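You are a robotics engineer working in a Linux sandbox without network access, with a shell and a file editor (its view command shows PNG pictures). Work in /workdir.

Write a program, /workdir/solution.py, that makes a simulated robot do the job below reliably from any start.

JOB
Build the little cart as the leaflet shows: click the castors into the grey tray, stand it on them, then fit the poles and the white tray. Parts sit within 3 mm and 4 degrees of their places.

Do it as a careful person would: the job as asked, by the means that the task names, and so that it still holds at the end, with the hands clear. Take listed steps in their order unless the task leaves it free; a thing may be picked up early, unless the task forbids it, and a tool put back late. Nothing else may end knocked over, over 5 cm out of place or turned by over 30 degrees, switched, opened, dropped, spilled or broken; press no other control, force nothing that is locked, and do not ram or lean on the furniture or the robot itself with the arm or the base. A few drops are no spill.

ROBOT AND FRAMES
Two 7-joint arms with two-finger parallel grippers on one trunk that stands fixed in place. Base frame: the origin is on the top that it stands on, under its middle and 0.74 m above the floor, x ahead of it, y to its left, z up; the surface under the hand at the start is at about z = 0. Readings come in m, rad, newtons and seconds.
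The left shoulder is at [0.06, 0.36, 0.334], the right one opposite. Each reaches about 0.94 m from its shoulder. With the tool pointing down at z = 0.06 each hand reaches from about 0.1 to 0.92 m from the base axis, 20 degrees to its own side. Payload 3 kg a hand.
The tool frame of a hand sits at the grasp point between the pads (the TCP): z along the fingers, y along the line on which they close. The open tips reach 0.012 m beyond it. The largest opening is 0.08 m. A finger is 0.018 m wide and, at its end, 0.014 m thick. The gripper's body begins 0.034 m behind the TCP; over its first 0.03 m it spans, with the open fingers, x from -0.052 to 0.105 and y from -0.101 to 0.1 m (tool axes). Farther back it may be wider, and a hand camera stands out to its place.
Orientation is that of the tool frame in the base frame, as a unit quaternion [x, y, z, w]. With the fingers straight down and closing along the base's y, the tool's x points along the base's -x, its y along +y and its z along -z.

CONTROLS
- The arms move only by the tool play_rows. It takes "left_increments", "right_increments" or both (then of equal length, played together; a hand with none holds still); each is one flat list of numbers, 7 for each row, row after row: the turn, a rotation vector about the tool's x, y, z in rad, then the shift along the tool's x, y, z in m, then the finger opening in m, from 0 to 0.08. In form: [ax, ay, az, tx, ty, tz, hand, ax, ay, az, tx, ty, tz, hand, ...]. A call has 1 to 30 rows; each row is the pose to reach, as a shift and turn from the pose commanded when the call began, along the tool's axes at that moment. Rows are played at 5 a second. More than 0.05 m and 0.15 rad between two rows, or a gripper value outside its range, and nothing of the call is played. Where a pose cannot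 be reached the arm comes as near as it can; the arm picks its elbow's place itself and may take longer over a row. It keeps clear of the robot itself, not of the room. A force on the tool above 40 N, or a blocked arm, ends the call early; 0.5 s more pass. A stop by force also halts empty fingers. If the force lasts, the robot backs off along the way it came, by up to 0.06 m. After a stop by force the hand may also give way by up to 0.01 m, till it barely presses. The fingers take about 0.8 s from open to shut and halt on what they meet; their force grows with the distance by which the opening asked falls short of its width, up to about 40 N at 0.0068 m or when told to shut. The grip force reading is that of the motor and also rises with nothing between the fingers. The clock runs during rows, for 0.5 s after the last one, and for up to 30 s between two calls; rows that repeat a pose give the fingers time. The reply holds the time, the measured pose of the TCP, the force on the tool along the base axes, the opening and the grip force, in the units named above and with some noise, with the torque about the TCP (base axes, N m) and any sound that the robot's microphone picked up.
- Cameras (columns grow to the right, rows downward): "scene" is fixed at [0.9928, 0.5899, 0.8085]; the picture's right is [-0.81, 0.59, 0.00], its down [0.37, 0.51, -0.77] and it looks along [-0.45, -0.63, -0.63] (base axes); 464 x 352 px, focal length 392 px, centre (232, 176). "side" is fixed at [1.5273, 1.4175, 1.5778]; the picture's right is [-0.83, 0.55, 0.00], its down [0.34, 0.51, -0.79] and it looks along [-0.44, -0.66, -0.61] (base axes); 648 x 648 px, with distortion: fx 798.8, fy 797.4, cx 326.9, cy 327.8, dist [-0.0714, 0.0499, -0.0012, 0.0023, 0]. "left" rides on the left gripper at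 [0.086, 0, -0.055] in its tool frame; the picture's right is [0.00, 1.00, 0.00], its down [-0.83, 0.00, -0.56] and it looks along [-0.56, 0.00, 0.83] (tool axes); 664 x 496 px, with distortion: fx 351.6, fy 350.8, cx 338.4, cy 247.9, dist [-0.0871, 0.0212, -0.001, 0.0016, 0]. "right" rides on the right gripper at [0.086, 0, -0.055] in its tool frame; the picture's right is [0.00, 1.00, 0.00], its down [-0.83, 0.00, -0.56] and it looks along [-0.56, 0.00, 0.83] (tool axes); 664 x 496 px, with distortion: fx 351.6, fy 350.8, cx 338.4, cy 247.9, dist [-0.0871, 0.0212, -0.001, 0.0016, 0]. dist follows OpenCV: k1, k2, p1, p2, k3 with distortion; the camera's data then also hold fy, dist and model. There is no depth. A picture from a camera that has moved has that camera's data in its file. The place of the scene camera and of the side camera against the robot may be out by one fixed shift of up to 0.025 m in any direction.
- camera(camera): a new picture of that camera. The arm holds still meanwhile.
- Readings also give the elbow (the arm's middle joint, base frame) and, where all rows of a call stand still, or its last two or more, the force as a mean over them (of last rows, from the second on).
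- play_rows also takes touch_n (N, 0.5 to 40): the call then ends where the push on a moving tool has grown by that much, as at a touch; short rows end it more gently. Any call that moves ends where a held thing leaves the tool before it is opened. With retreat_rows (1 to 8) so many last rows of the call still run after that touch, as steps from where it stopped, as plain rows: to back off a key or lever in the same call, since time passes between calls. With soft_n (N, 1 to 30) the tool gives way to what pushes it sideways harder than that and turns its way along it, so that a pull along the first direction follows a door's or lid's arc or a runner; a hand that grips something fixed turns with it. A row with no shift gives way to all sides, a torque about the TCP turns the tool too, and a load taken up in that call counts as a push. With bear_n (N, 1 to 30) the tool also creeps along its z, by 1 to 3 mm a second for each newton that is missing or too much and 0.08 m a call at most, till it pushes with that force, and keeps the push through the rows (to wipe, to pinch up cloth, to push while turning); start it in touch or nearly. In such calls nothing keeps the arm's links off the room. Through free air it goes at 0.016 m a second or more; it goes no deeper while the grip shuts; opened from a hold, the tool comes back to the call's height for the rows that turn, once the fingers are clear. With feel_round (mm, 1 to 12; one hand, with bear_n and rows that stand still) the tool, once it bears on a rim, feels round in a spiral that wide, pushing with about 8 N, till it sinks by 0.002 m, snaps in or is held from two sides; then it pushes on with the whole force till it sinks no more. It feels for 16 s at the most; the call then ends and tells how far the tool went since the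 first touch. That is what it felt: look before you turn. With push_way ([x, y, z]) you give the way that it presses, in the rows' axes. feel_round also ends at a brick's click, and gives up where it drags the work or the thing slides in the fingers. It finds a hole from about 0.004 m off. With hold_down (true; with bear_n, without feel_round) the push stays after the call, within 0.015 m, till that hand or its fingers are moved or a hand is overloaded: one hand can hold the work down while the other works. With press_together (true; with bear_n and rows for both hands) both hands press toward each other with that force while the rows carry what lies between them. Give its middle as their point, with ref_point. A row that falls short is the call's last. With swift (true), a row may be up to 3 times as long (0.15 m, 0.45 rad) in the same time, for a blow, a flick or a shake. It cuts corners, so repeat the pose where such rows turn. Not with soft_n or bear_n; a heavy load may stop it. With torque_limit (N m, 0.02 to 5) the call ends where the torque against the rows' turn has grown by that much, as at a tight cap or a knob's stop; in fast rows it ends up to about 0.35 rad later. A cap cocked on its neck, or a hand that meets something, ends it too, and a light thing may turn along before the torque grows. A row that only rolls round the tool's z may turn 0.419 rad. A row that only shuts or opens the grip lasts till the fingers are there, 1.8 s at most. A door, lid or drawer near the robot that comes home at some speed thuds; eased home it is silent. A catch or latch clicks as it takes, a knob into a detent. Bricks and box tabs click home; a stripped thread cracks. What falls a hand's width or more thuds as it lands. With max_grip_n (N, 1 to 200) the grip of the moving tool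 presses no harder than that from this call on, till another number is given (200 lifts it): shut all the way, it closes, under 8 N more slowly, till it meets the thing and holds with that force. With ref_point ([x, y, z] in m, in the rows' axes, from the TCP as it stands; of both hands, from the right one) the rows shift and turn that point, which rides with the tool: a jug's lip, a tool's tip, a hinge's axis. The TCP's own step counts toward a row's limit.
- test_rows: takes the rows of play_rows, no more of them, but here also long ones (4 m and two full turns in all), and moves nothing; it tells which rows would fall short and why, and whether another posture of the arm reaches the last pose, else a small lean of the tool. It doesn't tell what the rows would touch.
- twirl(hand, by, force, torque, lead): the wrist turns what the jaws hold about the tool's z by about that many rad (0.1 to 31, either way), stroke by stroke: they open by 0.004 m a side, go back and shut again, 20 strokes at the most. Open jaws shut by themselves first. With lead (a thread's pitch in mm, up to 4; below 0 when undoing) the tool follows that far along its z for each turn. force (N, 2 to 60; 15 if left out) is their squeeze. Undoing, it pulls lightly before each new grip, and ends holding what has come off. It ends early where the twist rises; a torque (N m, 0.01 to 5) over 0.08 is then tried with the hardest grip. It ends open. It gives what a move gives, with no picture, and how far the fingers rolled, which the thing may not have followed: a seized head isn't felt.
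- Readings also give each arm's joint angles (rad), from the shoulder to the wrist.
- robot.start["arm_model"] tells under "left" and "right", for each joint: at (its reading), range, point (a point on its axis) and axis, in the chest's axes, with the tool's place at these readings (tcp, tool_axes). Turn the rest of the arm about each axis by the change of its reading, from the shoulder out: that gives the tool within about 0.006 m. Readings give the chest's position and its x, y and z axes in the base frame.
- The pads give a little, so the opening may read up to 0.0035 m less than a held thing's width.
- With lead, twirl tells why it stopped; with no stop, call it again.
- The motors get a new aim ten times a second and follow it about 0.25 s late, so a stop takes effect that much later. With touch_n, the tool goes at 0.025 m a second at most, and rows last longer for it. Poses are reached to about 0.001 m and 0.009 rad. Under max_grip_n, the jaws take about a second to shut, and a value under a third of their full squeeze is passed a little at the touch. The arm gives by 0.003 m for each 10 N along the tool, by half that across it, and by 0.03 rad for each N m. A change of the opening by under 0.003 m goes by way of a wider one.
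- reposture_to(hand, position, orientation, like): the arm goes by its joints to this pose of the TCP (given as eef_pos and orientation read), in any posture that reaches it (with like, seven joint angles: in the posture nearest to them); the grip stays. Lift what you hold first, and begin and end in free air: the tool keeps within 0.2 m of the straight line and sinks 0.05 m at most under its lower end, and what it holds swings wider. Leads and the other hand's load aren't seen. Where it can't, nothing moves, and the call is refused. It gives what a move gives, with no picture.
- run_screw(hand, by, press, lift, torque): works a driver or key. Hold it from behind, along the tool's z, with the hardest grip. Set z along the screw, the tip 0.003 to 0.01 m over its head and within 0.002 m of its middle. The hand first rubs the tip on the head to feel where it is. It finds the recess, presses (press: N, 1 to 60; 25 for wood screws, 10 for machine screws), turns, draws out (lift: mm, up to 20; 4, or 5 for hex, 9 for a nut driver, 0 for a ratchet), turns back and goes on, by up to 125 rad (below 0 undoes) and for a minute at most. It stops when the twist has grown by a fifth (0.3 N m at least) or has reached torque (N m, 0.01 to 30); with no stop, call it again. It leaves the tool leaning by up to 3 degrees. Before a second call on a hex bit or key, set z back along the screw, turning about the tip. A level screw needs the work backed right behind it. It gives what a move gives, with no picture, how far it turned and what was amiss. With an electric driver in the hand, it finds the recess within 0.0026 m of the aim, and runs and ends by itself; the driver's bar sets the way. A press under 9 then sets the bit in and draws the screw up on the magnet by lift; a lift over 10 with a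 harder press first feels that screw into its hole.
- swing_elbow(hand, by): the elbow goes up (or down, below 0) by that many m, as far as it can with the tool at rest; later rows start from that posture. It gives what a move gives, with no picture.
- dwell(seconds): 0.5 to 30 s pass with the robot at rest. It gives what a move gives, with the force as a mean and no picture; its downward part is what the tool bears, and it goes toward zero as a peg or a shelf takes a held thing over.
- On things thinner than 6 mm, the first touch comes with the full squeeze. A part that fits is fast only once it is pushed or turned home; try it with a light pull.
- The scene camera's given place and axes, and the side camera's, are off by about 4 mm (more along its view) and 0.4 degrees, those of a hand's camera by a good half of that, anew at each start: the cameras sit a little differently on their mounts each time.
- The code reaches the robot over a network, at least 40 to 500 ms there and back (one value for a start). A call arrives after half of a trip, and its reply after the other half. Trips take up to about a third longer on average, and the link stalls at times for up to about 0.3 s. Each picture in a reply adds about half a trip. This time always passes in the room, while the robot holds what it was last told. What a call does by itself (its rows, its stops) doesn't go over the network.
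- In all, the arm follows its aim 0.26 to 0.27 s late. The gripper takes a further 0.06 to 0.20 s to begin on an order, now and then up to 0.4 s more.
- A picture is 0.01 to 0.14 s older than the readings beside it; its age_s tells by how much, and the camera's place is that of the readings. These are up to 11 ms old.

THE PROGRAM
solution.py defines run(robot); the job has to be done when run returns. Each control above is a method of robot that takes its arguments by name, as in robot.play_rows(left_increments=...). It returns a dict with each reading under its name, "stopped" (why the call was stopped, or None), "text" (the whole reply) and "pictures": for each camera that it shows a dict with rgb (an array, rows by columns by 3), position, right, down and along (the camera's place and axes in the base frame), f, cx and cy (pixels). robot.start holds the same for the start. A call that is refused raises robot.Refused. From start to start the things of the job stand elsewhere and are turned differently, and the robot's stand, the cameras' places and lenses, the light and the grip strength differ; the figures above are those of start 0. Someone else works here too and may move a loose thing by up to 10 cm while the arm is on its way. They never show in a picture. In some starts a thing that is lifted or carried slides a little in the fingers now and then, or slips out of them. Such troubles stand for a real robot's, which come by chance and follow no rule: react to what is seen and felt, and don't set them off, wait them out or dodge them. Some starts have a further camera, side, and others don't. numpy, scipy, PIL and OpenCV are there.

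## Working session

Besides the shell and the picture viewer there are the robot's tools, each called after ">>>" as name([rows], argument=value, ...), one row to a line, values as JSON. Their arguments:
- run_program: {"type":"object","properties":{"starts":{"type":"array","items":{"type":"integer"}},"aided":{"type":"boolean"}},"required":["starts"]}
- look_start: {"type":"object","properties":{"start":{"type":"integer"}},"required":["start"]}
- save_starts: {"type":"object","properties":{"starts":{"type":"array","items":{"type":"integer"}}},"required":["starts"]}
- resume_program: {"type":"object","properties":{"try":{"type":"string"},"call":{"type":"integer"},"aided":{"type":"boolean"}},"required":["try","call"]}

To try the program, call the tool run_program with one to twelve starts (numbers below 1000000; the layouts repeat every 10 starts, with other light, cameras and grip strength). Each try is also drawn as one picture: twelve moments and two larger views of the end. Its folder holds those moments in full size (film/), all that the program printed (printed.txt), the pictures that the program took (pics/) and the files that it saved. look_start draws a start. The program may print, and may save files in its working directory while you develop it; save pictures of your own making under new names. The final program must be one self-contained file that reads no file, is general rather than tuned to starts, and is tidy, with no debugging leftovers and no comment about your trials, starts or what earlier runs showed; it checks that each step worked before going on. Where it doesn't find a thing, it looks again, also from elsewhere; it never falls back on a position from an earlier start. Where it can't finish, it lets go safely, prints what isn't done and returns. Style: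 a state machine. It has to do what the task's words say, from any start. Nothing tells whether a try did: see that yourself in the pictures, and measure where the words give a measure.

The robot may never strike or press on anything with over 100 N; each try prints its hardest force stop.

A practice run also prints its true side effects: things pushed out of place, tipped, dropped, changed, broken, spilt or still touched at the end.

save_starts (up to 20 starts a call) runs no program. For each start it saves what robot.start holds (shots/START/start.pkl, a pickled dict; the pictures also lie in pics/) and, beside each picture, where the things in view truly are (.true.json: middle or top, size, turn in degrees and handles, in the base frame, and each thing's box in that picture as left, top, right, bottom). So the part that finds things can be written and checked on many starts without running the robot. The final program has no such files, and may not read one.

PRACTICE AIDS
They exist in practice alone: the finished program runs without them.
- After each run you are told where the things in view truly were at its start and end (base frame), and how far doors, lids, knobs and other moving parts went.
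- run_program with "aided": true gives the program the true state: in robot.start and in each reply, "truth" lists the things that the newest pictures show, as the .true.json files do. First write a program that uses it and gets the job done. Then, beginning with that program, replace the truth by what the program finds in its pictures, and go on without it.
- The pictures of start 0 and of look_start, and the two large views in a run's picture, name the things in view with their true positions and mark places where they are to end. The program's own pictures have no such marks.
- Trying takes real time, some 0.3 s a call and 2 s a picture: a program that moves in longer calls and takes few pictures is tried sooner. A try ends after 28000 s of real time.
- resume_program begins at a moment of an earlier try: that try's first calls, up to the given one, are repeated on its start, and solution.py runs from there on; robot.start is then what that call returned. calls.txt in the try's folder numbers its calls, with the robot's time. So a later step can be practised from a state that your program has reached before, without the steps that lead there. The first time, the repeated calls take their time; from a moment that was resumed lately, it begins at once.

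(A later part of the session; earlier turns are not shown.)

```bash
cd /workdir; cat src/f_scene.py src/g_planning.py
```

```text
# ------------------------------------------------------------------------------- scene

SURE = 0.5
HALF_TURN = pose(rotation=turn(Z, 180))
BELLY_UP = pose(rotation=turn(X, 180))
CART_HEIGHT = 0.089
TOP_ABOVE_CART = POLE_LENGTH - SOCKET_DEPTH - WHITE_SOCKET_DEPTH + WHITE_HEIGHT
TRAY_HALF = (0.140, 0.095)
TABLE = box((-1000, 2000), (-2000, 2000), (-1000, 0))
PEDESTALS = [rod((50, y, 0), (50, y, 200), 105) for y in (-360, 360)]
STRAY = Model([rod((0, 0, -21), (0, 0, 32), 36)], [ring((0, 0, 0), Z, 20)])
ANY_POLE = Model([rod((0, 0, -90), (0, 0, 90), 24)], [ring((0, 0, 0), Z, 8)])


class Thing:
    """A thing of the job.  It may ride on a carrier: another thing, or an arm."""

    def __init__(self, kind, model, frame=np.eye(4), carrier=None):
        self.kind, self.model = kind, model
        self.put(frame, carrier)

    def put(self, frame, carrier):
        self.carrier = carrier
        self.local = inverse(self.base) @ frame

    @property
    def base(self):
        if self.carrier is None:
            return np.eye(4)
        return self.carrier.tool if isinstance(self.carrier, Arm) else self.carrier.frame

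    @property
    def frame(self):
        return self.base @ self.local

    @property
    def centre(self):
        return self.frame[:3, 3]

    @property
    def solids(self):
        return self.model.at(self.frame)

    @property
    def holder(self):
        """The arm that bears it, or None."""
        return self.carrier.holder if isinstance(self.carrier, Thing) else self.carrier


def anything_below(height):
    return box((0, 800), (-800, 600), (-1000, height / MM))


def wall_at(y):
    return box((-1000, 2000), (-2000, y / MM - 5), (0, 2000))


def leaflet_wedge(foot, width):
    """The leaflet as a slab that leans back from the middle of its front edge."""
    return Solid(foot @ pose(rotation=turn(Y, -24)) @ pose([-0.1, 0, 0.15]), [0.1, width / 2 + 0.01, 0.15])


def leaflet_from(patch):
    """The leaflet's wedge from the longest straight stretch in the front of its patch."""
    front = np.array([(patch[patch[:, 1] == y, 0].max(), y, 0) for y in np.unique(patch[:, 1])])
    stretches = [(yaw, local[np.abs(local[:, 0] - x) < 0.003]) for yaw in range(-30, 31)
                 for local in [front @ turn(Z, yaw)] for x in local[::3, 0]]
    yaw, edge = max(stretches, key=lambda stretch: len(stretch[1]))
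    sideways = (patch @ turn(Z, yaw))[:, 1]
    middle = [edge[:, 0].mean() + 0.004, (sideways.min() + sideways.max()) / 2, 0]
    return leaflet_wedge(pose(rotation=turn(Z, yaw)) @ pose(middle), max(np.ptp(sideways), 0.42))


class Scene:
    """What is known of the table and of the things on it."""

    def __init__(self):
        self.grey = Thing("grey tray", GREY_BELLY_UP, pose(rotation=turn(Z, 90)) @ BELLY_UP)
        self.white = Thing("white tray", WHITE_UPRIGHT)
        self.board = Thing("board", BOARD)
        self.things, self.unknown = [], [anything_below(0.2)]
        self.table = np.zeros(CELLS.shape[:2], np.uint8)
        self.wall = wall_at(-0.68)
        self.leaflet = leaflet_wedge(pose([0.33, -0.03, 0]), 0.6)
        self.leaflet_seen = False

    def on(self, carrier, kind=None):
        return [thing for thing in self.things if thing.carrier is carrier and kind in (None, thing.kind)]

    def count(self, kind):
        return sum(thing.kind == kind for thing in self.things)

    def whole(self, thing):
        """The solids of a thing and of all that rides on it."""
        return thing.solids + [solid for rider in self.on(thing) for solid in self.whole(rider)]

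    def riding(self, thing):
        """The solids that are carried along with a thing in a hand."""
        return [solid for rider in self.on(thing) if rider.holder for solid in rider.solids]

    def screens(self, *left_out):
        return [solid for thing in self.things if not thing.holder and thing not in left_out for solid in thing.solids]

    def obstacles(self, *left_out):
        return [TABLE, self.wall, self.leaflet] + PEDESTALS + self.unknown + self.screens(*left_out)

    @property
    def upright(self):
        return self.grey.model is GREY_UPRIGHT

    def confirm(self, thing, pictures, sigmas=FLAT, spreads=(0.004, 0.012), pivot=None):
        """Fit a thing near its known pose and keep the result, if the pictures bear it out."""
        screens = self.screens(thing) + self.riding(thing)
        best, share = thing.frame, 0.0
        for spread in spreads:
            frame, share_now = fit(thing.model, thing.frame, pictures, sigmas, spread, screens, pivot)
            if share_now > share:
                best, share = frame, share_now
            if share > 0.7:
                break
        if share > SURE:
            thing.put(best, thing.carrier)
        return share > SURE

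    def confirm_standing(self, part, pictures):
        """The same for a part that stands in a hole, where it may lean.  One good picture will do."""
        foot = part.frame @ pose(-0.075 * (part.kind == "pole") * np.sign(part.frame[2, 2]) * Z)
        choices = [pictures] + [[picture] for picture in pictures] * (len(pictures) > 1)
        return any(self.confirm(part, chosen, IN_A_HOLE, (0.003, 0.008), foot) for chosen in choices)

    def in_view(self, thing, pictures):
        points = apply(thing.frame, thing.model.edges[:, :3])
        return np.mean(np.any([picture.shows(points) for picture in pictures], axis=0)) > 0.6

    def stays(self, thing, pictures):
        """Whether nothing speaks against a tray or the board being where it was."""
        return thing in self.things and bool(
            thing.holder or not self.in_view(thing, pictures) or self.confirm(thing, pictures))

    def update(self, pictures):
        """Take stock from pictures of the table.  What is in a hand, in the cart or out of view is kept."""
        self.things = [thing for thing in self.things if thing in (self.board, self.grey, self.white)
                       or thing.holder or thing.carrier is self.grey or not self.in_view(thing, pictures)]
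        self.table |= table_top(pictures)
        self.wall = wall_at(CELLS[self.table > 0][:, 1].min())
        self.find_board(pictures)
        self.find_trays(pictures)
        self.find_the_rest(pictures)
        self.unknown = []

    def enter(self, thing, frame, share, pictures):
        """Enter a tray or the board that a search has found, if the pictures bear it out."""
        if thing is not self.board and frame[:3, 0] @ thing.frame[:3, 0] < 0:
            frame = frame @ HALF_TURN
        self.things = [other for other in self.things if other is not thing]
        thing.put(frame, None)
        if not self.confirm(thing, pictures) and share < 0.62:
            raise Trouble(f"the {thing.kind} is not found")
        self.things.append(thing)

    def find_board(self, pictures):
        """Find the board, and the parts that stand in its holes."""
        board = self.board
        if not self.stays(board, pictures):
            self.enter(board, *search(BOARD, pictures, woodlike, 0.009, (0.155, 0.095), (pose(), HALF_TURN)), pictures)
        parts = [Thing("pole", POLE, board.frame @ seat, board) for seat in self.free_seats(board, BOARD_POLE_SEATS)]
        parts += [Thing("castor", CASTOR, board.frame @ seat, board) for seat in self.free_seats(board, BOARD_CASTOR_SEATS)]
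        parts = [part for part in parts if self.in_view(part, pictures)
                 and covered(pictures, np.array([[*part.centre[:2], z] for z in np.linspace(0.048, 0.064, 5)]))]
        self.things += parts
        for part in parts:
            if not self.confirm_standing(part, pictures):
                self.things.remove(part)
                if part.kind == "pole":
                    self.things.append(Thing("unknown", ANY_POLE, part.frame, board))

    def find_trays(self, pictures):
        """Find the trays that have moved.  Once the poles are in, the white one may be on top of them."""
        grey, white = self.grey, self.white
        if len(self.on(grey, "pole")) == 4 and not self.stays(white, pictures):
            height = CART_HEIGHT + TOP_ABOVE_CART
            frame, share = search(WHITE_UPRIGHT, pictures, plasticlike, height, TRAY_HALF, [pose(height * Z)])
            if share > SURE and np.linalg.norm(frame[:2, 3] - grey.centre[:2]) < 0.11:
                self.enter(white, frame, share, pictures)
                grey.put(shifted(white.frame, -TOP_ABOVE_CART * Z), None)
                white.put(white.frame, grey)
        if white.carrier is not grey and not self.stays(grey, pictures):
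            stances = [(GREY_BELLY_UP, BELLY_UP, -GREY_BELLY)]
            if len(self.on(grey, "castor")) == 4:
                stances.append((GREY_UPRIGHT, pose(CART_HEIGHT * Z), CART_HEIGHT + GREY_RIM))
            frame, share, grey.model = max(((*search(model, pictures, plasticlike, height, TRAY_HALF, [stance]), model)
                                            for model, stance, height in stances), key=lambda found: found[1])
            self.enter(grey, frame, share, pictures)
        if not self.stays(white, pictures):
            self.enter(white, *search(WHITE_UPRIGHT, pictures, plasticlike, WHITE_HEIGHT, TRAY_HALF,
                                      [pose(WHITE_HEIGHT * Z)], [grey.centre] * (not grey.holder)), pictures)

    def find_the_rest(self, pictures):
        """Enter the leaflet, and whatever lies loose on the table, the board or a tray."""
        def loose(*more_screens):
            return unexplained(pictures, self.table, heights(self.board.solids),
                               self.screens(self.board) + holes + PEDESTALS + list(more_screens))

        def is_leaflet(patch):
            return len(patch) * CELL ** 2 > 0.006 and patch[:, 0].mean() < 0.4

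        holes = [solid.moved(self.board.frame) for solid in BOARD_HOLE_MOUTHS]
        if not self.leaflet_seen or any(map(is_leaflet, loose(self.leaflet))):
            for patch in filter(is_leaflet, loose()):
                self.leaflet, self.leaflet_seen = leaflet_from(patch), True
        found = loose(self.leaflet)
        for tray in (self.grey, self.white):
            if not tray.holder and self.count("castor") < 4:
                found += dark_patches(pictures, tray.solids[0], self.screens(self.grey, self.white, self.board))
        for patch in sorted(found, key=len, reverse=True):
            if all(np.linalg.norm(patch.mean(0) - other.centre) > 0.04 for other in self.on(None, "stray")):
                self.things.append(Thing("stray", STRAY, pose(patch.mean(0))))

    def guess_pole(self, pictures):
        """The likeliest pose of a loose pole, or None if nothing in the pictures looks like one."""
        trays, poles = (self.grey, self.white), [thing for thing in self.things if thing.kind == "pole"]
        rims = [solid for tray in trays for solid in tray.solids if solid.bounds[1, 2] > tray.solids[0].bounds[1, 2]]
        screens = rims + [pole.solids[0] for pole in poles] + [self.leaflet] + PEDESTALS
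        solids = [solid for thing in (*trays, *poles, self.board) for solid in thing.solids] + [TABLE]
        frame, likeness = locate_pole(pictures, self.table, screens, [tray.solids[0] for tray in trays], solids)
        print("pole guess", frame[:3, 3], frame[:3, 2], likeness)
        return frame if likeness > 0.15 * len(pictures) else None

    def enter_pole(self, guess, pictures):
        """Enter a loose pole, if the pictures show one about there.  It takes the place of what was not known."""
        vague = [thing for thing in self.things if thing.kind in ("stray", "unknown")]
        frame, share = max((fit(POLE, guess @ pose(slide * Z), pictures, FREE, 0.004, self.screens(*vague))
                            for slide in np.arange(-0.03, 0.031, 0.01)), key=lambda found: found[1])
        print("pole fit", frame[:3, 3], frame[:3, 2], share)
        if share > SURE:
            pole = Thing("pole", POLE, frame)
            skin = skin_of(pole.solids, 0.01)
            self.things = [pole] + [t for t in self.things if t not in vague or clearance(t.solids, skin) > 0.01]
        return share > SURE

    def free_seats(self, carrier, frames):
        taken = [thing.local[:3, 3] for thing in self.on(carrier)]
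        return [frame for frame in frames if all(np.linalg.norm(frame[:3, 3] - other) > 0.03 for other in taken)]

    def clear_spots(self, radius, near, left_out, step):
        """Places on the table with this much room round them, the nearest to a point first."""
        inland = cv2.distanceTransform(np.pad(self.table, 1), cv2.DIST_L2, 3)[1:-1, 1:-1] * CELL
        spots = CELLS[::step, ::step][inland[::step, ::step] > max(radius, 0.06)]
        points = np.column_stack([spots, np.full(len(spots), 0.005)])
        room = np.min([solid.distance(points) for solid in self.obstacles(*left_out) if solid is not TABLE], axis=0)
        return sorted(spots[room > radius], key=lambda spot: np.linalg.norm(spot - near[:2]))


# ---------------------------------------------------------------------------- planning

# A grasp is the tool's pose in the frame of a part; a rough one will only do to move the part to
# a clear place.  A seat is a pose of the part on a carrier (None for the table or the air), how
# deep it goes in, and the force that tells it is home.
Grasp = namedtuple("Grasp", "frame opening width cost rough", defaults=(False,))
Seat = namedtuple("Seat", "carrier local depth force cost", defaults=(0.0, 3.0, 0.0))
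Plan = namedtuple("Plan", "grasp seat")

HOVER = 0.025
LIFT = 0.045


def seat_frame(seat):
    return seat.local if seat.carrier is None else seat.carrier.frame @ seat.local


def spun(frame, step):
    """The pose turned about the vertical through its origin, all the way round."""
    return [pose(frame[:3, 3], turn(Z, yaw) @ frame[:3, :3]) for yaw in range(0, 360, step)]


def castor_grasps():
    """By the faces of the wheel from all round; where room is short, askew or by the tread."""
    grasps = []
    for angle, side in itertools.product(range(-170, 181, 10), (0, 180)):
        by_faces = pose(rotation=turn(Y, angle) @ turn(Z, side))
        grasps += [Grasp(by_faces @ pose(0.005 * Z), 0.056, WHEEL_WIDTH, 0.0),
                   Grasp(by_faces @ pose(-0.002 * Z), 0.056, WHEEL_WIDTH, 0.3),
                   Grasp(by_faces @ pose(-0.006 * Z), 0.044, WHEEL_WIDTH, 1.0)]
        grasps += [Grasp(by_faces @ pose(rotation=turn(axis, skew)) @ pose(depth * Z), 0.062, 0.042, 5.0, True)
                   for (axis, depth), skew in itertools.product(((X, -0.01), (Z, -0.003)), (-20, 20))]
        if abs(angle) <= 90:
            by_tread = pose(rotation=turn(X, angle) @ turn(Z, side + 90)) @ pose(-0.005 * Z)
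            grasps.append(Grasp(by_tread, 0.068, 0.0445, 2.0))
    return grasps


def pole_grasps():
    """Near one end: from beyond the end, or aslant as for a pole that lies."""
    grasps = []
    for end, spin in itertools.product((0, 180), range(0, 360, 30)):
        near_end = pose(rotation=turn(Y, end) @ turn(Z, spin)) @ pose((POLE_LENGTH / 2 - 0.021) * Z)
        grasps.append(Grasp(near_end @ pose(rotation=DOWN), 0.036, 2 * POLE_RADIUS, 0.0))
        for angle, side in itertools.product((60, 75, 90), (0, 180)):
            aslant = near_end @ pose(rotation=turn(Y, angle) @ DOWN @ turn(Z, side)) @ pose(-0.0075 * Z)
            grasps.append(Grasp(aslant, 0.03, 2 * POLE_RADIUS, 1.0))
    return grasps


def rib_grasps():
    """A tray that lies belly up, by one of its ribs."""
    return [Grasp(pose([along, side * RIB_Y, -GREY_HEIGHT - 0.0015], turn(Z, yaw)), 0.03, 0.004, 30 * abs(along))
            for along, side, yaw in itertools.product((0, -0.008, 0.008), (-1, 1), (0, 180))]


def wall_grasps(rim):
    """A tray by the middle of a long wall, from its open side."""
    return [Grasp(pose([0, side * WALL_Y, rim - 0.005], turn(Z, yaw) @ DOWN), 0.036, 0.0035, 0.0)
            for side, yaw in itertools.product((-1, 1), (0, 180))]


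class Planner:
    """Chooses a grasp and a seat for a part so that the hand has room at both and gets there.

    The seats come in tiers.  The first holds those where the part is to end; from a seat of a
    later tier it has to be taken anew, for a seat of an earlier one.
    """

    MOST_ROUTES = 40

    def __init__(self, scene, arm, part, grasps, tiers, most_tilt, shunned):
        self.arm, self.tiers, self.most_tilt, self.shunned = arm, tiers, most_tilt, shunned
        self.own = [solid.moved(inverse(part.frame)) for solid in scene.whole(part)]
        self.around = scene.obstacles(part, *scene.on(part))
        self.hands = {}
        self.grasps = [g for g in grasps if clearance(self.own, apply(g.frame, self.hand(g)), 0.01) > 0.0005]
        self.tables = []

    def hand(self, grasp):
        if grasp.opening not in self.hands:
            self.hands[grasp.opening] = hand_points(grasp.opening)
        return self.hands[grasp.opening]

    def strain(self, grasp, frame):
        """A cost that grows as the open hand leans or gets less room, with the part at this pose."""
        frame = frame @ grasp.frame
        if -frame[2, 2] < np.cos(np.radians(self.most_tilt)):
            return np.inf
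        room = clearance(self.around, apply(frame, self.hand(grasp)), 0.014)
        return np.inf if room < 0.0015 else ((0.014 - room) / 0.009) ** 2 + (tilt(frame) / 45) ** 2

    def table(self, tier):
        """For the seats of a tier: the strains by seat and grasp, and the cost of going on from each seat."""
        while len(self.tables) <= tier:
            seats = self.tiers[len(self.tables)]
            strains = np.array([[self.strain(grasp, frame) for grasp in self.grasps] for frame in map(seat_frame, seats)])
            strains = strains.reshape(len(seats), len(self.grasps))
            onward = np.array([seat.cost for seat in seats], float)
            if self.tables:
                ends = np.vstack([earlier + cost[:, None] for earlier, cost in self.tables]).min(0, initial=np.inf)
                onward += 2 + (strains + ends + [grasp.cost for grasp in self.grasps]).min(1, initial=np.inf)
            self.tables.append((strains, onward))
        return self.tables[tier]

    def approach(self, start, grasp):
        """The tool's pose and the joint angles once the part is lifted, or None if the arm does not get to it."""
        arm = self.arm
        if start is None:
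            return arm.aim, arm.joints
        there = start @ grasp.frame
        if any(distance < 0.03 and angle < 15 for distance, angle in (gap_between(there, other) for other in self.shunned)):
            return None
        above = shifted(there, LIFT * Z)
        route = Router(arm, self.hand(grasp), self.around).route(arm.aim, arm.joints, above, [there, above])
        return route and (above, route.joints)

    def carries(self, lifted, joints, grasp, seat):
        there = seat_frame(seat) @ grasp.frame
        load = hand_points(grasp.width, [solid.moved(inverse(grasp.frame)) for solid in self.own])
        return Router(self.arm, load, self.around, True).route(lifted, joints, shifted(there, (seat.depth + HOVER) * Z), [there])

    def options(self, tier, start, held):
        """The pairs of grasp and seat in a tier that leave the hand room, the cheapest first."""
        seats = self.tiers[tier]
        exact = tier < len(self.tiers) - 1
        first = [np.inf if grasp.rough and exact else 0.0 if held else grasp.cost + self.strain(grasp, start)
                 for grasp in ([held] if held else self.grasps)]
        if not seats or np.isinf(first).all():
            return []
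        if held:
            grasps, picks = [held], self.arm.aim[None]
            onward = self.table(tier)[1] if tier else np.array([seat.cost for seat in seats])
            costs = np.array([[self.strain(held, seat_frame(seat))] for seat in seats])
        else:
            grasps, picks = self.grasps, start @ np.array([grasp.frame for grasp in self.grasps])
            strains, onward = self.table(tier)
            costs = strains + first
        puts = np.array([seat_frame(seat) for seat in seats])[:, None] @ np.array([grasp.frame for grasp in grasps])
        turns = np.abs(wrapped(yaw_of(picks) - yaw_of(self.arm.aim))) + np.abs(wrapped(yaw_of(puts) - yaw_of(picks)))
        costs = costs + onward[:, None] + turns / 900
        order = np.argsort(costs, axis=None)[:np.isfinite(costs).sum()]
        return [Plan(grasps[g], seats[s]) for s, g in zip(*np.unravel_index(order, costs.shape))]

    def choose(self, start=None, held=None, tiers=None):
        """The best plan for the part, which lies at a start pose or is held by a grasp; or None."""
        approaches = {}
        for tier in range(len(self.tiers) if tiers is None else tiers):
            refused, dead_ends = set(), set()
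            for grasp, seat in self.options(tier, start, held):
                way = grasp.frame[:3, :3].round(2).tobytes()
                if way not in approaches:
                    approaches[way] = self.approach(start, grasp)
                if not approaches[way] or (way, id(seat)) in refused or id(seat) in dead_ends:
                    continue
                if not self.carries(*approaches[way], grasp, seat):
                    refused.add((way, id(seat)))
                elif tier and not self.choose(seat_frame(seat), tiers=tier):
                    dead_ends.add(id(seat))
                else:
                    return Plan(grasp, seat)
                if len(refused) + 4 * len(dead_ends) > self.MOST_ROUTES:
                    break
        return None
```

```bash
cd /workdir; sed -n 1,270p src/h_job.py
```

```text
# --------------------------------------------------------------------------------- job

CASTOR_AT_REST = [pose(0.0225 * Z, turn(Y, angle)) for angle in (85, -135)]
CART_PLACE = np.array([0.49, -0.07])
HANDOVER_PLACES = [(0.48, 0.04, 0.27), (0.48, 0.04, 0.31), (0.52, 0.0, 0.31), (0.45, 0.08, 0.33)]
SURVEY_PLACES = [(0.52, 0.0, 0), (0.44, 0.08, 0), (0.60, -0.05, 0), (0.50, 0.05, 30)]
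ON_END = turn(X, -90) @ turn(Z, 90)


class Job:
    """The state machine.  Each state does one step and returns the next state."""

    MOST_STEPS = 400
    MOST_SETBACKS = 8

    def __init__(self, robot):
        self.rig, self.scene = Rig(robot), Scene()
        self.left, self.right = self.rig.left, self.rig.right
        self.calibrated = self.built = False
        self.overview = []
        self.part = self.grasp = self.seat = None
        self.last_part, self.failed_picks = None, []
        self.misses = self.snags = self.setbacks = 0

    def run(self, state=None):
        state = state or self.survey
        for _ in range(self.MOST_STEPS):
            try:
                state = state()
            except Trouble as trouble:
                self.setbacks += 1
                print(f"{state.__name__}: {trouble}")
                state = self.recover if self.setbacks <= self.MOST_SETBACKS else None
            if state is None:
                break
        self.finish()

    # ---- moving and looking

    def rest(self, arm):
        """Take an arm to its own side of the table; tells whether there was a way."""
        target = tool([0.45, 0.47 * arm.sign - 0.04, 0.38], -45 * arm.sign)
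        return gap_between(arm.aim, target)[0] < 0.02 or arm.try_travel(target, self.scene.obstacles())

    def use(self, arm):
        """Get the other arm out of the way of this one."""
        if not (self.rest(arm.other) or self.rest(arm) and self.rest(arm.other)):
            raise Trouble(f"the {arm.other.side} arm has no clear way to its side")
        return arm

    def arms_for(self, point):
        """Both arms, the handier one first."""
        return (self.left, self.right) if point[1] > 0.1 else (self.right, self.left)

    def look_from(self, arm, position, yaw, pitch):
        """A picture from this place of the camera, in a list that is empty if there is no way there."""
        there = arm.try_travel(camera_pose(position, yaw, pitch), self.scene.obstacles(), least_room=0.02)
        return [arm.look()] if there else []

    def look_toward(self, arm, point, screens, choices, earlier=()):
        """The same for the first choice of distance, yaw and pitch that gives a new and open view of a point."""
        probes = point + 0.02 * np.array([Z, Z + X, Z - X, Z + Y, Z - Y])
        for distance, yaw, pitch in choices:
            looks = tool((0, 0, 0), yaw, pitch)[:3, :3] @ turn(Y, 8) @ CAMERA_LOOKS
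            eye = point - distance * looks
            if hidden(screens, eye, probes).any() or any(angle_between(looks, point - p.eye) < 20 for p in earlier):
                continue
            for picture in self.look_from(arm, eye, yaw, pitch):
                return [picture]
        return []

    def look_at(self, arm, point, distance, count=1):
        """Pictures of what is at a point, from different directions above it; fewer if there are no more open views."""
        screens, pictures = [solid for solid in self.scene.screens() if solid.distance(point) > 0.015], []
        for _ in range(count):
            choices = itertools.product(distance + np.array([0, 0.06, 0.13, 0.2]),
                                        yaw_of(arm.aim) + np.array([0, 60, -60, 120, -120, 180]), (22, 0, 45))
            pictures += self.look_toward(arm, point, screens, choices, pictures)
        return pictures

    def look_round(self, arm, point, distance):
        """Pictures of a point from above and from four sides."""
        return [picture for yaw in (-60, 30, 120, 210) for picture in self.look_toward(
            arm, point, [], itertools.product((distance, distance + 0.07), (yaw, yaw - 25, yaw + 25), (0, 12)))]

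    def side_views(self, arm, point):
        """Pictures of a point from the arm's own side of the table, from low down and from higher up."""
        yaws = -arm.sign * np.array([90, 65, 115, 40])
        return [picture for pitch in (-35, -10)
                for picture in self.look_toward(arm, point, [], itertools.product((0.38, 0.31, 0.46), yaws, [pitch]))]

    # ---- taking stock

    def survey(self):
        """Look at the whole table; after each further setback from other places.  A hand with a part keeps still."""
        x, aside, yaw = SURVEY_PLACES[max(self.setbacks - 1, 0) % len(SURVEY_PLACES)]
        busy = self.part.holder if self.part else None
        pictures = []
        for arm, places in ((self.left, (0.05, 0.32)), (self.right, (-0.53, -0.25))):
            if arm is busy:
                continue
            if not busy and (arm is self.right or self.scene.things):
                self.use(arm)
            own = [picture for y in places for picture in self.look_from(arm, (x, y + aside, 0.48), yaw, 32)]
            if arm.lens.table is None and own:
                arm.lens.learn_colours(own)
            pictures += own
        if busy:
            pictures += self.side_views(busy.other, self.scene.grey.centre * (1, 1, 0))
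        if not pictures:
            raise Trouble("neither camera gets over the table")
        self.overview = pictures
        self.scene.update(pictures)
        return self.decide if self.calibrated else self.calibrate_cameras

    def calibrate_cameras(self):
        grey = self.scene.grey
        for arm in (self.right, self.left):
            self.use(arm)
            pictures = []
            for offset, yaw, pitch in (((0, 0, 0.34), 0, 25), ((-0.11, 0, 0.28), 0, 0), ((0, 0.07, 0.35), 90, 15),
                                       ((0.1, 0, 0.28), 160, 0), ((0, 0, 0.34), 160, 25)):
                position = grey.centre + np.array(offset) * (1, arm.sign, 1)
                pictures += self.look_from(arm, position, -arm.sign * yaw, pitch)
            if len(pictures) < 3:
                raise Trouble(f"the {arm.side} camera gets too few views of the grey tray")
            before = arm.lens.correction
            frame, share = calibrate(arm.lens, pictures, grey.model, grey.frame)
            print("calibrated", share)
            if share < 0.75:
                arm.lens.correction = before
                raise Trouble("the views of the grey tray disagree")
            grey.put(frame, None)
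        self.calibrated = True
        self.scene.update(self.overview)
        return self.decide

    def decide(self):
        """Go on with the part in hand, or with the first step of the leaflet that is not done."""
        scene, grey = self.scene, self.scene.grey
        if self.part is grey and not scene.upright:
            return self.hand_over
        if self.part:
            return self.place
        if len(scene.on(grey, "castor")) < 4:
            return self.fetch_castor
        if not scene.upright:
            return self.fetch_grey_tray
        if len(scene.on(grey, "pole")) < 4:
            return self.fetch_pole if scene.count("pole") >= 4 else self.seek_pole
        return self.inspect if scene.white.carrier is grey else self.fetch_white_tray

    # ---- where a part may go

    def seats_for(self, part):
        """The seats of a part in the cart, and then those from which it can be taken anew."""
        scene, grey, board = self.scene, self.scene.grey, self.scene.board
        if part.kind == "castor":
            return [[Seat(grey, frame, 0.012, 10.0, 4 * (grey.frame @ frame)[:2, 3].sum())
                     for frame in scene.free_seats(grey, CART_CASTOR_SEATS)],
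                    [Seat(board, frame @ pose(SHOULDER, turn(Z, yaw)) @ pose(-SHOULDER), 0.011, 5.0)
                     for frame in scene.free_seats(board, BOARD_CASTOR_SEATS) for yaw in range(0, 360, 30)],
                    self.table_seats(part, 0.05, [frame for rest in CASTOR_AT_REST for frame in spun(rest, 45)])]
        if part.kind == "pole":
            return [self.pole_seats(grey, CART_POLE_SEATS, SOCKET_DEPTH), self.pole_seats(board, BOARD_POLE_SEATS, 0.03)]
        if part is scene.white:
            return [[Seat(grey, frame, WHITE_SOCKET_DEPTH, 5.0) for frame in spun(pose(TOP_ABOVE_CART * Z), 180)]]
        if scene.upright:
            return [self.table_seats(part, 0.11, spun(pose(CART_HEIGHT * Z, turn(Z, 90)), 180), CART_PLACE)]
        return [[Seat(None, pose(place, ON_END) @ twin, cost=rank)
                 for rank, place in enumerate(HANDOVER_PLACES) for twin in (pose(), HALF_TURN)]]

    def pole_seats(self, carrier, frames, depth):
        return [Seat(carrier, turned @ pose(rotation=turn(X, end)), depth, 6.0, 2 * (carrier.frame @ frame)[0, 3])
                for frame in self.scene.free_seats(carrier, frames) for turned in spun(frame, 30) for end in (0, 180)]

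    def table_seats(self, part, radius, stances, near=None):
        """Seats on the table where the part has room all round."""
        left_out = [part] + self.scene.on(part)
        near = part.centre if near is None else near
        skin = apply(inverse(part.frame), skin_of(self.scene.whole(part), 0.014))
        around = [solid for solid in self.scene.obstacles(*left_out) if solid is not TABLE]
        seats = []
        for spot, stance in itertools.product(self.scene.clear_spots(radius, near, left_out, 15 if part.kind == 'castor' else 5)[:14], stances):
            frame = shifted(stance, [*spot, 0])
            room = clearance(around, apply(frame, skin), 0.04)
            if room > 0.012:
                seats.append(Seat(None, frame, cost=5 * np.linalg.norm(spot - near[:2]) + 30 * (0.04 - room)))
        return seats

    def planner(self, arm, part):
        most_tilt = 56 if part.kind == "castor" else 95
        return Planner(self.scene, arm, part, self.grasps_for(part), self.seats_for(part), most_tilt, self.failed_picks)

    def grasps_for(self, part):
        if part is self.scene.grey:
            return rib_grasps()
        return {"castor": castor_grasps, "pole": pole_grasps, "white tray": lambda: wall_grasps(0.0)}[part.kind]()

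    # ---- fetching

    def fetch_castor(self):
        """Those on the board go first, which makes room for the loose ones."""
        scene = self.scene
        for stray in sorted(scene.on(None, "stray"), key=lambda thing: -thing.centre[0]):
            if scene.count("castor") < 4 and not scene.on(scene.board, "castor"):
                self.identify(stray)
        return self.fetch(scene.on(scene.board, "castor") + scene.on(None, "castor"), "castor")

    def identify(self, stray):
        arm = self.use(self.arms_for(stray.centre)[0])
        pictures = self.look_at(arm, stray.centre, 0.22, 2)
        frame, share = locate_castor(stray.centre, pictures, self.scene.screens(stray)) if pictures else (stray.frame, 0)
        print("stray", stray.centre, frame[:3, 3], frame[:3, 2], share)
        if share > SURE:
            stray.kind, stray.model = "castor", CASTOR
            stray.put(frame, None)
        else:
            stray.kind = "unknown"

    def fetch_grey_tray(self):
        grey = self.scene.grey
        arm = self.use(self.right)
        if not self.scene.stays(grey, self.look_at(arm, grey.centre + 0.04 * Z, 0.29)):
            raise Trouble("the grey tray is not where it was")
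        return self.fetch([grey], grey.kind, [self.right])

    def seek_pole(self):
        """Look for a lost pole round whatever is not explained, then in the grey tray, then at the board."""
        scene = self.scene
        places = [thing.centre for thing in scene.things if thing.kind in ("stray", "unknown")]
        scene.unknown = [anything_below(0.25)]
        for place in places[:2] + [scene.grey.centre, scene.board.centre, scene.white.centre]:
            arm = self.use(self.arms_for(place)[0])
            pictures = self.look_round(arm, place * (1, 1, 0) + 0.06 * Z, 0.42)
            guess = scene.guess_pole(pictures)
            if guess is not None and scene.enter_pole(guess, pictures + self.look_at(arm, guess[:3, 3], 0.28, 2)):
                scene.unknown = []
                return self.decide
        raise Trouble("a pole is not found")

    def fetch_pole(self):
        return self.fetch(self.scene.on(None, "pole") + self.scene.on(self.scene.board, "pole"), "pole")

    def fetch_white_tray(self):
        return self.fetch([self.scene.white], "white tray")

    def fetch(self, parts, name, arms=None):
        if not parts:
            raise Trouble(f"no further {name} is found")
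        for rank, part in itertools.product(range(len(arms or "lr")), parts):
            arm = self.use((arms or self.arms_for(part.centre))[rank])
            plan = self.planner(arm, part).choose(part.frame)
            if plan:
                print("plan", arm.side, part.kind, part.centre, "tilts", round(tilt(part.frame @ plan.grasp.frame)), round(tilt(seat_frame(plan.seat) @ plan.grasp.frame)), plan.grasp.cost, seat_frame(plan.seat)[:3, 3])
                self.seat, self.misses, self.snags = plan.seat, 0, 0
                self.failed_picks.append(part.frame @ plan.grasp.frame)
                if self.take(arm, part, plan.grasp):
                    self.failed_picks = []
                return self.decide
        self.failed_picks = []
        raise Trouble(f"there is no way to take a {name}")

    def take(self, arm, part, grasp):
        """Come down on a part, making sure on the way that it is still there, and lift it.

        Tells whether the way to it was still clear after these closer looks.
        """
        scene = self.scene
        arm.opening = grasp.opening
```

```bash
cd /workdir; sed -n 271,520p src/h_job.py
```

```text
        sigmas = FLAT if part in (scene.grey, scene.white) else NEAR
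        for height in (0.14, LIFT):
            target = part.frame @ grasp.frame
            if arm.try_travel(shifted(target, height * Z), scene.obstacles(), [target] * (height == LIFT), 0.1 * height):
                picture = arm.look()
                if picture.inside(picture.project(part.centre), 30) and not scene.confirm(part, [picture], sigmas):
                    raise Trouble(f"the {part.kind} is not where it was")
        target = part.frame @ grasp.frame
        if not arm.try_travel(shifted(target, LIFT * Z), scene.obstacles(), [target]):
            return False
        if arm.feel(target, 4) and gap_between(arm.tool, target)[0] > 0.004:
            arm.shift(LIFT * Z, 0.01)
            raise Trouble(f"the fingers met something above the {part.kind}")
        self.close_on(arm, part, grasp)
        arm.shift(LIFT * Z, 0.008)
        self.check_grip()
        return True

    def close_on(self, arm, part, grasp):
        frame, width = part.frame, arm.grip(0.0)
        if not max(0.7 * grasp.width - 0.002, 0.001) < width < grasp.width + 0.005:
            arm.grip(grasp.opening)
            raise Trouble(f"the fingers did not close on the {part.kind}")
        part.put(frame, arm)
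        part.local[1, 3] = inverse(grasp.frame)[1, 3]
        self.part, self.grasp = part, grasp._replace(width=width)
        self.note_hold()

    def note_hold(self):
        arm = self.part.holder
        arm.load = [solid.moved(inverse(arm.tool)) for solid in self.scene.whole(self.part)]
        self.grasp = self.grasp._replace(frame=inverse(self.part.local))

    def holds(self):
        return self.part.holder.width > max(0.6 * self.grasp.width, 0.001)

    def check_grip(self):
        if not self.holds():
            raise Trouble(f"the {self.part.kind} has slipped out of the fingers")

    def check_hold(self, pictures):
        """See how the part lies in the fingers now: it may have slid out a little, or else sideways, or turned."""
        self.check_grip()
        part, hand = self.part, self.part.holder.tool
        pictures, screens = [picture.of_the_load() for picture in pictures], self.scene.screens() + self.scene.riding(part)
        outward = [pose(z * Z) for z in (0, 0.007, 0.014, 0.021)]
        otherwise = [slide @ change for slide in outward for change in
                     [pose(x * X) for x in (-0.016, -0.008, 0.008, 0.016)]
                     + [pose(rotation=turn(axis, angle)) for axis in (Y, Z) for angle in (-18, 18)]]
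        fits = []
        for changes, enough in ((outward[:1], 0.8), (outward[1:], 0.74), (otherwise, 0.58)):
            fits += [fit(part.model, hand @ change @ part.local, pictures, IN_HAND, 0.004, screens, hand) for change in changes]
            best = max(fits, key=lambda found: found[1] - gap_between(found[0], part.frame)[1] / 300)[0]
            frame, share = fit(part.model, best, pictures, IN_HAND, 0.002, screens, hand)
            print("    hold", len(fits), round(share, 2), np.round((inverse(hand) @ frame - part.local)[:3, 3] * 1000, 1), round(gap_between(frame, part.frame)[1], 1))
            if share > enough:
                part.put(frame, part.holder)
                self.note_hold()
                return
        raise Trouble(f"it does not show how the {part.kind} lies in the fingers")

    # ---- placing

    def choose_seat(self):
        """The seat that was planned for the part in hand, or another if that one no longer does."""
        arm, planner = self.part.holder, self.planner(self.part.holder, self.part)
        if not (self.seat and np.isfinite(planner.strain(self.grasp, seat_frame(self.seat)))
                and planner.carries(arm.aim, arm.joints, self.grasp, self.seat)):
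            plan = planner.choose(held=self.grasp)
            if plan is None:
                raise Trouble(f"there is no way to put the {self.part.kind} anywhere")
            self.seat = plan.seat
            print("new seat", seat_frame(self.seat)[:3, 3])
        return self.seat

    def hand_over(self):
        """Hold the grey tray on end, and take it from its open side with the left hand."""
        scene, grey, giver, taker = self.scene, self.scene.grey, self.right, self.left
        self.use(giver).travel(shifted(seat_frame(self.choose_seat()) @ self.grasp.frame, HOVER * Z), scene.obstacles())
        self.check_grip()
        grasp = max(wall_grasps(GREY_RIM), key=lambda g: (grey.frame @ g.frame)[0, 3] - 0.01 * (grey.frame @ g.frame)[2, 0])
        taker.opening = grasp.opening
        facing = grey.frame @ grasp.frame @ pose(inverse(grasp.frame)[:3, 3] * Y - 0.2 * Z)
        taker.travel(facing, scene.obstacles())
        grey.model = GREY_UPRIGHT
        try:
            self.check_hold([taker.look()])
            taker.move(grey.frame @ grasp.frame @ pose(-0.05 * Z), 0.02)
            self.check_hold([taker.look()])
            target = grey.frame @ grasp.frame
            if taker.feel(target, 4) and gap_between(taker.tool, target)[0] > 0.004:
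                raise Trouble("the left fingers met something before the wall of the grey tray")
            self.close_on(taker, grey, grasp)
        except Trouble:
            grey.model = GREY_BELLY_UP
            taker.move(taker.aim @ pose(-0.06 * Z), 0.02)
            raise
        giver.load, self.seat = [], None
        giver.grip(0.04)
        giver.move(giver.aim @ pose(-0.1 * Z), 0.02)
        return self.decide

    def place(self):
        """Bring the part in hand over its seat, look, and lower it until it is home.

        The other hand's camera is called in for a tray, for a pole held aslant, and after a miss.
        """
        scene, part, arm = self.scene, self.part, self.use(self.part.holder)
        self.check_grip()
        seat = self.choose_seat()
        goal = seat_frame(seat) @ self.grasp.frame
        arm.travel(shifted(goal, (seat.depth + HOVER) * Z), scene.obstacles(), [goal])
        self.check_grip()
        if part.kind == "castor" and seat.carrier is None:
            return self.set_down
        is_tray = part in (scene.grey, scene.white)
        pictures = [] if is_tray else [arm.look()]
        if is_tray or self.misses or part.kind == "pole" and tilt(arm.aim) > 20:
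            pictures += self.side_views(arm.other, seat_frame(seat)[:3, 3] - 0.04 * Z)
        self.misses += 1
        self.check_hold(pictures)
        if seat.carrier and not scene.confirm(seat.carrier, pictures):
            raise Trouble(f"the {seat.carrier.kind} is not where it was")
        if part is scene.white:
            for pole in scene.on(scene.grey, "pole"):
                before = pole.frame
                print("  pole", scene.confirm_standing(pole, pictures), apply(pole.frame, 0.09 * Z * np.sign(pole.frame[2, 2])) - apply(before, 0.09 * Z * np.sign(before[2, 2])), pole.local[:3, 3])
        distance, angle = gap_between(goal, seat_frame(seat) @ self.grasp.frame)
        if distance < 0.012 and angle < 8 and self.lower(seat):
            self.let_go(seat)
            return self.decide
        if self.misses % 4 == 0:
            raise Trouble(f"the {part.kind} does not go home")
        return self.place

    def lower(self, seat):
        """Lower the part into its seat; tells whether it is home."""
        arm = self.part.holder
        goal = seat_frame(seat) @ self.grasp.frame
        arm.move(shifted(goal, (seat.depth + HOVER) * Z), 0.01)
        arm.feel(shifted(goal, (seat.depth + 0.005) * Z), 3)
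        print("  miss", np.round((arm.tool - goal)[:3, 3] * 1000, 1))
        arm.heard_click = False
        arm.feel(shifted(goal, -(0.003 if seat.depth else 0.015) * Z), seat.force, 0.002)
        high = arm.tool[2, 3] - goal[2, 3]
        print("  high", round(high * 1000, 1), arm.heard_click, arm.read("wrist_force"))
        self.check_grip()
        must_click = self.part.kind == "castor" and seat.carrier is self.scene.grey
        if arm.heard_click if must_click else high < (0.004 if seat.depth else 0.012):
            return True
        arm.move(shifted(goal, (seat.depth + HOVER) * Z), 0.008)
        return False

    def release(self, frame, carrier):
        """Open the hand that has the part, which is then at this pose."""
        arm = self.part.holder
        self.part.put(frame, carrier)
        self.last_part, self.part, self.seat, arm.load = self.part, None, None, []
        arm.grip(self.grasp.opening)
        return arm

    def let_go(self, seat):
        if self.scene.grey in (self.part, seat.carrier):
            self.setbacks = 0
        self.release(seat_frame(seat), seat.carrier).shift(LIFT * Z, 0.02)

    # ---- ending

    def inspect(self):
        """See that the white tray is down on all four poles."""
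        scene, white = self.scene, self.scene.white
        pictures = self.side_views(self.use(self.arms_for(white.centre)[0]), white.centre - 0.04 * Z)
        if not (scene.confirm(scene.grey, pictures) and scene.confirm(white, pictures, TILTED)):
            raise Trouble("the cart is not where it was")
        print("  gaps", self.gaps() * 1000, white.local[:3, 3])
        self.built = self.gaps().max() < 0.0025
        return None if self.built else self.press_white_tray

    def gaps(self):
        """How far the white tray stands above its place at each corner."""
        return apply(self.scene.white.local, POSTS)[:, 2] - TOP_ABOVE_CART

    def press_white_tray(self):
        """Press on the corner that stands highest.  If that has not helped, the tray is fitted anew."""
        scene, white = self.scene, self.scene.white
        self.misses += 1
        if self.misses % 4 == 0:
            white.put(white.frame, None)
            return self.decide
        corner = apply(white.frame, POSTS)[self.gaps().argmax()]
        arm = self.use(self.arms_for(corner)[0])
        arm.grip(0.0)
        arm.travel(tool(corner + 0.03 * Z, yaw_of(arm.aim)), scene.obstacles())
        arm.feel(shifted(arm.aim, -0.045 * Z), 15)
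        arm.shift(0.04 * Z)
        return self.inspect

    def recover(self):
        """Give up a part that is no longer in the fingers, put down one that keeps giving trouble, and take stock anew."""
        if self.part and not self.holds():
            self.release(self.part.frame, None)
            self.scene.things.remove(self.last_part)
        self.scene.unknown = [] if self.part else [anything_below(0.09 if self.scene.count("pole") == 4 else 0.25)]
        self.snags += 1
        return self.set_down if self.part and self.snags > 1 else self.survey

    def set_down(self):
        """Put the part in hand where it can be taken anew: a pole in the board, or else on the table."""
        scene, part, arm = self.scene, self.part, self.use(self.part.holder)
        stances = [frame @ part.local for frame in spun(tool((0, 0, 0), yaw_of(arm.aim)), 45)]
        skin = apply(inverse(part.frame), skin_of(scene.whole(part), 0.01))
        seats = self.table_seats(part, 0.05, [pose(-(skin @ s[2, :3]).min() * Z, s[:3, :3]) for s in stances])
        seats.sort(key=lambda seat: seat.cost)
        if part.kind == "pole":
            seats = self.pole_seats(scene.board, BOARD_POLE_SEATS, 0.03) + seats
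        if self.seat and self.seat.carrier is None and part.kind == "castor":
            seats.insert(0, self.seat)
        planner = self.planner(arm, part)
        for seat in seats:
            goal = seat_frame(seat) @ self.grasp.frame
            if (np.isfinite(planner.strain(self.grasp, seat_frame(seat)))
                    and arm.try_travel(shifted(goal, (seat.depth + HOVER) * Z), scene.obstacles(), [goal]) and self.lower(seat)):
                self.let_go(seat)
                return self.survey
        raise Trouble(f"there is no place to put the {part.kind} down")

    def finish(self):
        """Leave the hands empty and clear of the work, and tell how far the job has got."""
        self.scene.unknown = []
        steps = [self.set_down] * bool(self.part and self.holds())
        for step in steps + [lambda: self.rest(self.use(self.right))]:
            try:
                step()
            except Trouble as trouble:
                print(f"finish: {trouble}")
        scene = self.scene
        undone = [(len(scene.on(scene.grey, "castor")) < 4, "clicking in the castors"),
                  (not scene.upright, "standing the grey tray on its castors"),
                  (len(scene.on(scene.grey, "pole")) < 4, "fitting the poles"),
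                  (True, "fitting the white tray")]
        print("The cart is built." if self.built else "Not done: " + ", ".join(step for open_, step in undone if open_) + ".")


def run(robot):
    Job(robot).run()
```

```bash
cd /workdir; cat sim.py t7.py ed.py off.py tr.sh; cat t34.py; ls runs | tail -12; nproc; free -g
```

```text
"""kinematic stand-in for the robot, for planning tests"""
from t7 import *
import re
class Fake:
    class Refused(Exception): pass
    def __init__(s,job):
        s.job=job; s.log=[]; rig=job.rig; rig.robot=s
        for a in (rig.left,rig.right):
            T=a.tool; a.bias=np.zeros(3); s.set(a,T,a.joints,a.width); a.aim=T
    def set(s,a,T,q,w):
        rd=dict(s.job.rig.reading); h=a.side
        rd.update({h+'_eef_pos':T[:3,3].tolist(),h+'_orientation':Rotation.from_matrix(T[:3,:3]).as_quat().tolist(),h+'_joint angles':list(q),h+'_grip_width':w,'stopped':None,'text':''}); s.job.rig.reading=rd; return rd
    def play_rows(s,**k):
        h='left' if 'left_increments' in k else 'right'; a=getattr(s.job,h); rows=np.reshape(k[h+'_increments'],(-1,7))
        P=[a.aim@twist(np.r_[r[3:6],r[:3]]) for r in rows]
        for p,q in zip([a.aim]+P,P):
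            d,an=gap_between(p,q); assert d<0.05 and an<8.6,(d,an)
        Q=a.chain.follow(P,a.joints)
        if Q is None: print('   FELL SHORT'); Q=[a.joints]*len(P)
        s.log+=[(h,'row',p,q) for p,q in zip(P,Q)]
        return s.set(a,P[-1],Q[-1],rows[-1,6] if rows[-1,6]>0 else (s.job.grasp.width if s.job.grasp else 0.01))
    def reposture_to(s,hand,position,orientation,like):
        a=getattr(s.job,hand); T=pose(position,Rotation.from_quat(orientation).as_matrix()); s.log.append((hand,'swing',T,np.array(like)))
        return s.set(a,T,like,a.width)
RUNS={0:'027_start0',1:'029_start11',2:'026_start2',3:'029_start13',4:'027_start4',5:'029_start15',6:'029_start16',7:'028_start7',8:'029_start8',9:'029_start9'}
def layout(k,first='fetch_castor'):
    tr=open(f'runs/{RUNS[k]}/trace.txt').read()
    job=state(f"{RUNS[k]}/state{re.search('== '+first+r' call (\d+)',tr).group(1)}.pkl"); job.fake=Fake(job); job.scene.unknown=[]
    for s in job.scene.on(None,'stray'):
        for m in re.finditer(r'^stray \[(.*?)\] \[(.*?)\] \[(.*?)\] (.*)',tr,re.M):
            a,c,z=(np.array(m.group(i).split(),float) for i in (1,2,3))
            if np.linalg.norm(a-s.centre)<0.02:
                s.kind,s.model='castor',CASTOR; s.put(pose(c,axes(z,-Z if z[2]>-0.3 else Z)),None); break
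    return job
def summary(job,n0,part):
    L=[l for l in job.fake.log[n0:] if l[0]==part.holder.side]; loc=part.local
    pts=apply(inverse(part.frame),skin_of(job.scene.whole(part),0.02))
    low=[apply(l[2]@loc,pts)[:,2].min() for l in L]; c=np.array([(l[2]@loc)[:3,3] for l in L])
    return f"rows {len(L)} swings {sum(l[1]=='swing' for l in L)} bottom mean {np.mean(low):.3f} max {max(low):.3f} maxx {c[:,0].max():.2f} q {np.round(L[-1][3],1)}"
from off import *
import sys, devrun
sys.modules['cart']=cart
def state(path):
    name,job=pickle.load(open('runs/'+path,'rb')); devrun.relink(cart,job); sc=job.scene; job.__dict__.setdefault("failed_picks",[])
    for t in sc.things+[sc.grey,sc.white,sc.board]:
        if not hasattr(t.model,'name'):
          for n in devrun.MODELS:
            m=getattr(cart,n,None)
            if m and m.edges.shape==t.model.edges.shape and np.allclose(m.edges,t.model.edges): t.model=m
    return job
def show(job,arm,part):
    t=time.time(); pl=job.planner(arm,part); t1=time.time(); plan=pl.choose(part.frame)
    print(arm.side,part.kind,part.centre,part.frame[:3,2],'time',round(t1-t,1),round(time.time()-t1,1),[len(x) for x in pl.tiers],len(pl.grasps))
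    if plan:
        a,b=part.frame@plan.grasp.frame,seat_frame(plan.seat)@plan.grasp.frame
        print('   tilts',round(tilt(a)),round(tilt(b)),'yaws',round(yaw_of(a)),round(yaw_of(b)),plan.grasp[1:4],'seat',getattr(plan.seat.carrier,'kind',None),seat_frame(plan.seat)[:3,3],seat_frame(plan.seat)[:3,2])
    return plan
def pictures(run,call):
    """the job at a state, and all the pictures of the run with its lenses"""
    job=state(f'{run}/state{call}.pkl')
    pics,_=load(run,{'left':job.left.lens,'right':job.right.lens})
    return job,pics
def at(run,k,cal=None):
    """job at the last state before picture k, and that picture"""
    import re
    tr=open(f'runs/{run}/trace.txt').read()
    call=[int(a) for a,b in re.findall(r'== \w+ call (\d+) pic (\d+)',tr) if int(b)<=k][-1]
    job=state(f'{run}/state{call}.pkl'); L=cal or {'left':job.left.lens,'right':job.right.lens}
    pics,_=load(run,L); p=pics[k]; arm=getattr(job,p.hand); p.load=[s.moved(p.tool) for s in arm.load]
    return job,p
def sub(path,a,b,count=1):
    path='/workdir/src/'+path; s=open(path).read(); assert a in s,(path,a); open(path,'w').write(s.replace(a,b,count))
def between(path,a,b,new):
    path='/workdir/src/'+path; s=open(path).read(); i=s.index(a); j=s.index(b,i) if b else len(s); open(path,'w').write(s[:i]+new+s[j:])
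A,B,C,D,E,F,G,H='a_geometry.py b_models.py c_pictures.py d_search.py e_arms.py f_scene.py g_planning.py h_job.py'.split()
import pickle,time,os
os.system('sh /workdir/build.sh')
from cart import *
import cart, dev
from mont import mont
def load(path,lenses=None):
    if os.path.exists(f'/workdir/runs/{path}/log.pks'):
        log=[]; f=open(f'/workdir/runs/{path}/log.pks','rb')
        try:
            while True: log.append(pickle.load(f))
        except (EOFError,pickle.UnpicklingError): pass
    else: log=pickle.load(open(f'/workdir/runs/{path}/log.pkl','rb'))
    lenses=lenses or {'left':Lens(),'right':Lens()}
    out=[]
    for l in log:
        h=l['cam']
        if h not in lenses: continue
        T=dev.pose_of(l['rd'],h); T[:3,3]=np.array(l['pic']['position'])-T[:3,:3]@CAMERA_AT
        p=Picture(l['pic'],lenses[h],T,[q.moved(T) for q in finger_solids(l['rd'][h+'_grip_width'])]); p.tag=l['tag']; p.call=l.get('call'); p.hand=h; p.truth=l['truth']; p.rd=l['rd']; p.data=l['pic']; out.append(p)
    return out,lenses
def truths(pics,name):
    out=[]
    for p in pics:
        for t in p.truth or []:
            if name in t['name'] and t['centre'] not in [a['centre'] for a in out]: out.append(t)
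    return out
def draw(p,items,scale=2,crop=None,gain=1.0,screens=()):
    """items: (model, frame)"""
    im=np.clip(255*(p.rgb[...,::-1]*gain/255)**0.8,0,255).astype(np.uint8)
    im=cv2.resize(im,None,fx=scale,fy=scale,interpolation=cv2.INTER_CUBIC); allp=[]
    for m,T in items:
        tc=inverse(p.frame)@T; s=Sighting(p,m,tc,0.0,screens); px=s.project(tc); ok=s.agreeing()>0.5
        for q,o in zip(px,ok):
            cv2.circle(im,tuple(int(round(v)) for v in (q+0.5)*scale-0.5),1,(0,255,0) if o else (0,0,255),-1)
        allp.append(px)
    if crop is not None:
        if np.isscalar(crop):
            a=np.vstack(allp); c=(a.min(0)+a.max(0))/2 if len(a) else p.size/2; crop=(c[0],c[1],crop)
        im=cv2.getRectSubPix(im,(int(2*crop[2]*scale),int(2*crop[2]*scale)),(float(int(crop[0]*scale)),float(int(crop[1]*scale))))
    return im
def desc(T): return f"{np.round(T[:3,3]*1000,2)} yaw {heading(T[:3,0]):.2f} z {np.round(T[:3,2],3)}"

def bgr(p,g=0.75): return np.clip(255*(p.rgb[...,::-1]/255)**g,0,255).astype(np.uint8)
np.set_printoptions(precision=4,suppress=True,linewidth=200)
# tr.sh run pattern before after count
grep -v "^  \[[0-9]*\] [a-z_]* [lr] [0-9.]* \({'hand.*\|  \[.*\) \['stops so far[^']*'\]$" /workdir/runs/$1/trace.txt | grep -B${3:-12} -A${4:-6} -m${5:-1} -- "$2" | cut -c1-${6:-210}
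from sim import *
job=state('029_start13/state260.pkl'); arm=job.right; sc=job.scene
print(desc(arm.aim),arm.joints,arm.opening,arm.width,arm.chain.at_ease(arm.joints))
R=Router(arm,hand_points(0.056),sc.obstacles())
for dz in np.arange(0,0.1,0.01): print(round(dz,2),round(R.room([shifted(arm.aim,dz*Z)]),4),end=' ')
print()
P=[shifted(arm.aim,dz*Z) for dz in np.arange(0,0.3,0.02)]
Q=arm.chain.follow(P,arm.joints); print(np.round(Q,2)[::3]); print([R.forearm_clear([q]) for q in Q])
target=tool([0.45,-0.51,0.38],45)
print(R.route(arm.aim,arm.joints,target) is not None)
print(arm.chain.low,arm.chain.high)
027_start4
027_start5
028_start3
028_start5
028_start6
028_start7
029_start11
029_start13
029_start15
029_start16
029_start8
029_start9
2
               total        used        free      shared  buff/cache   available
Mem:               3           0           3           0           0           3
Swap:              0           0           0
```

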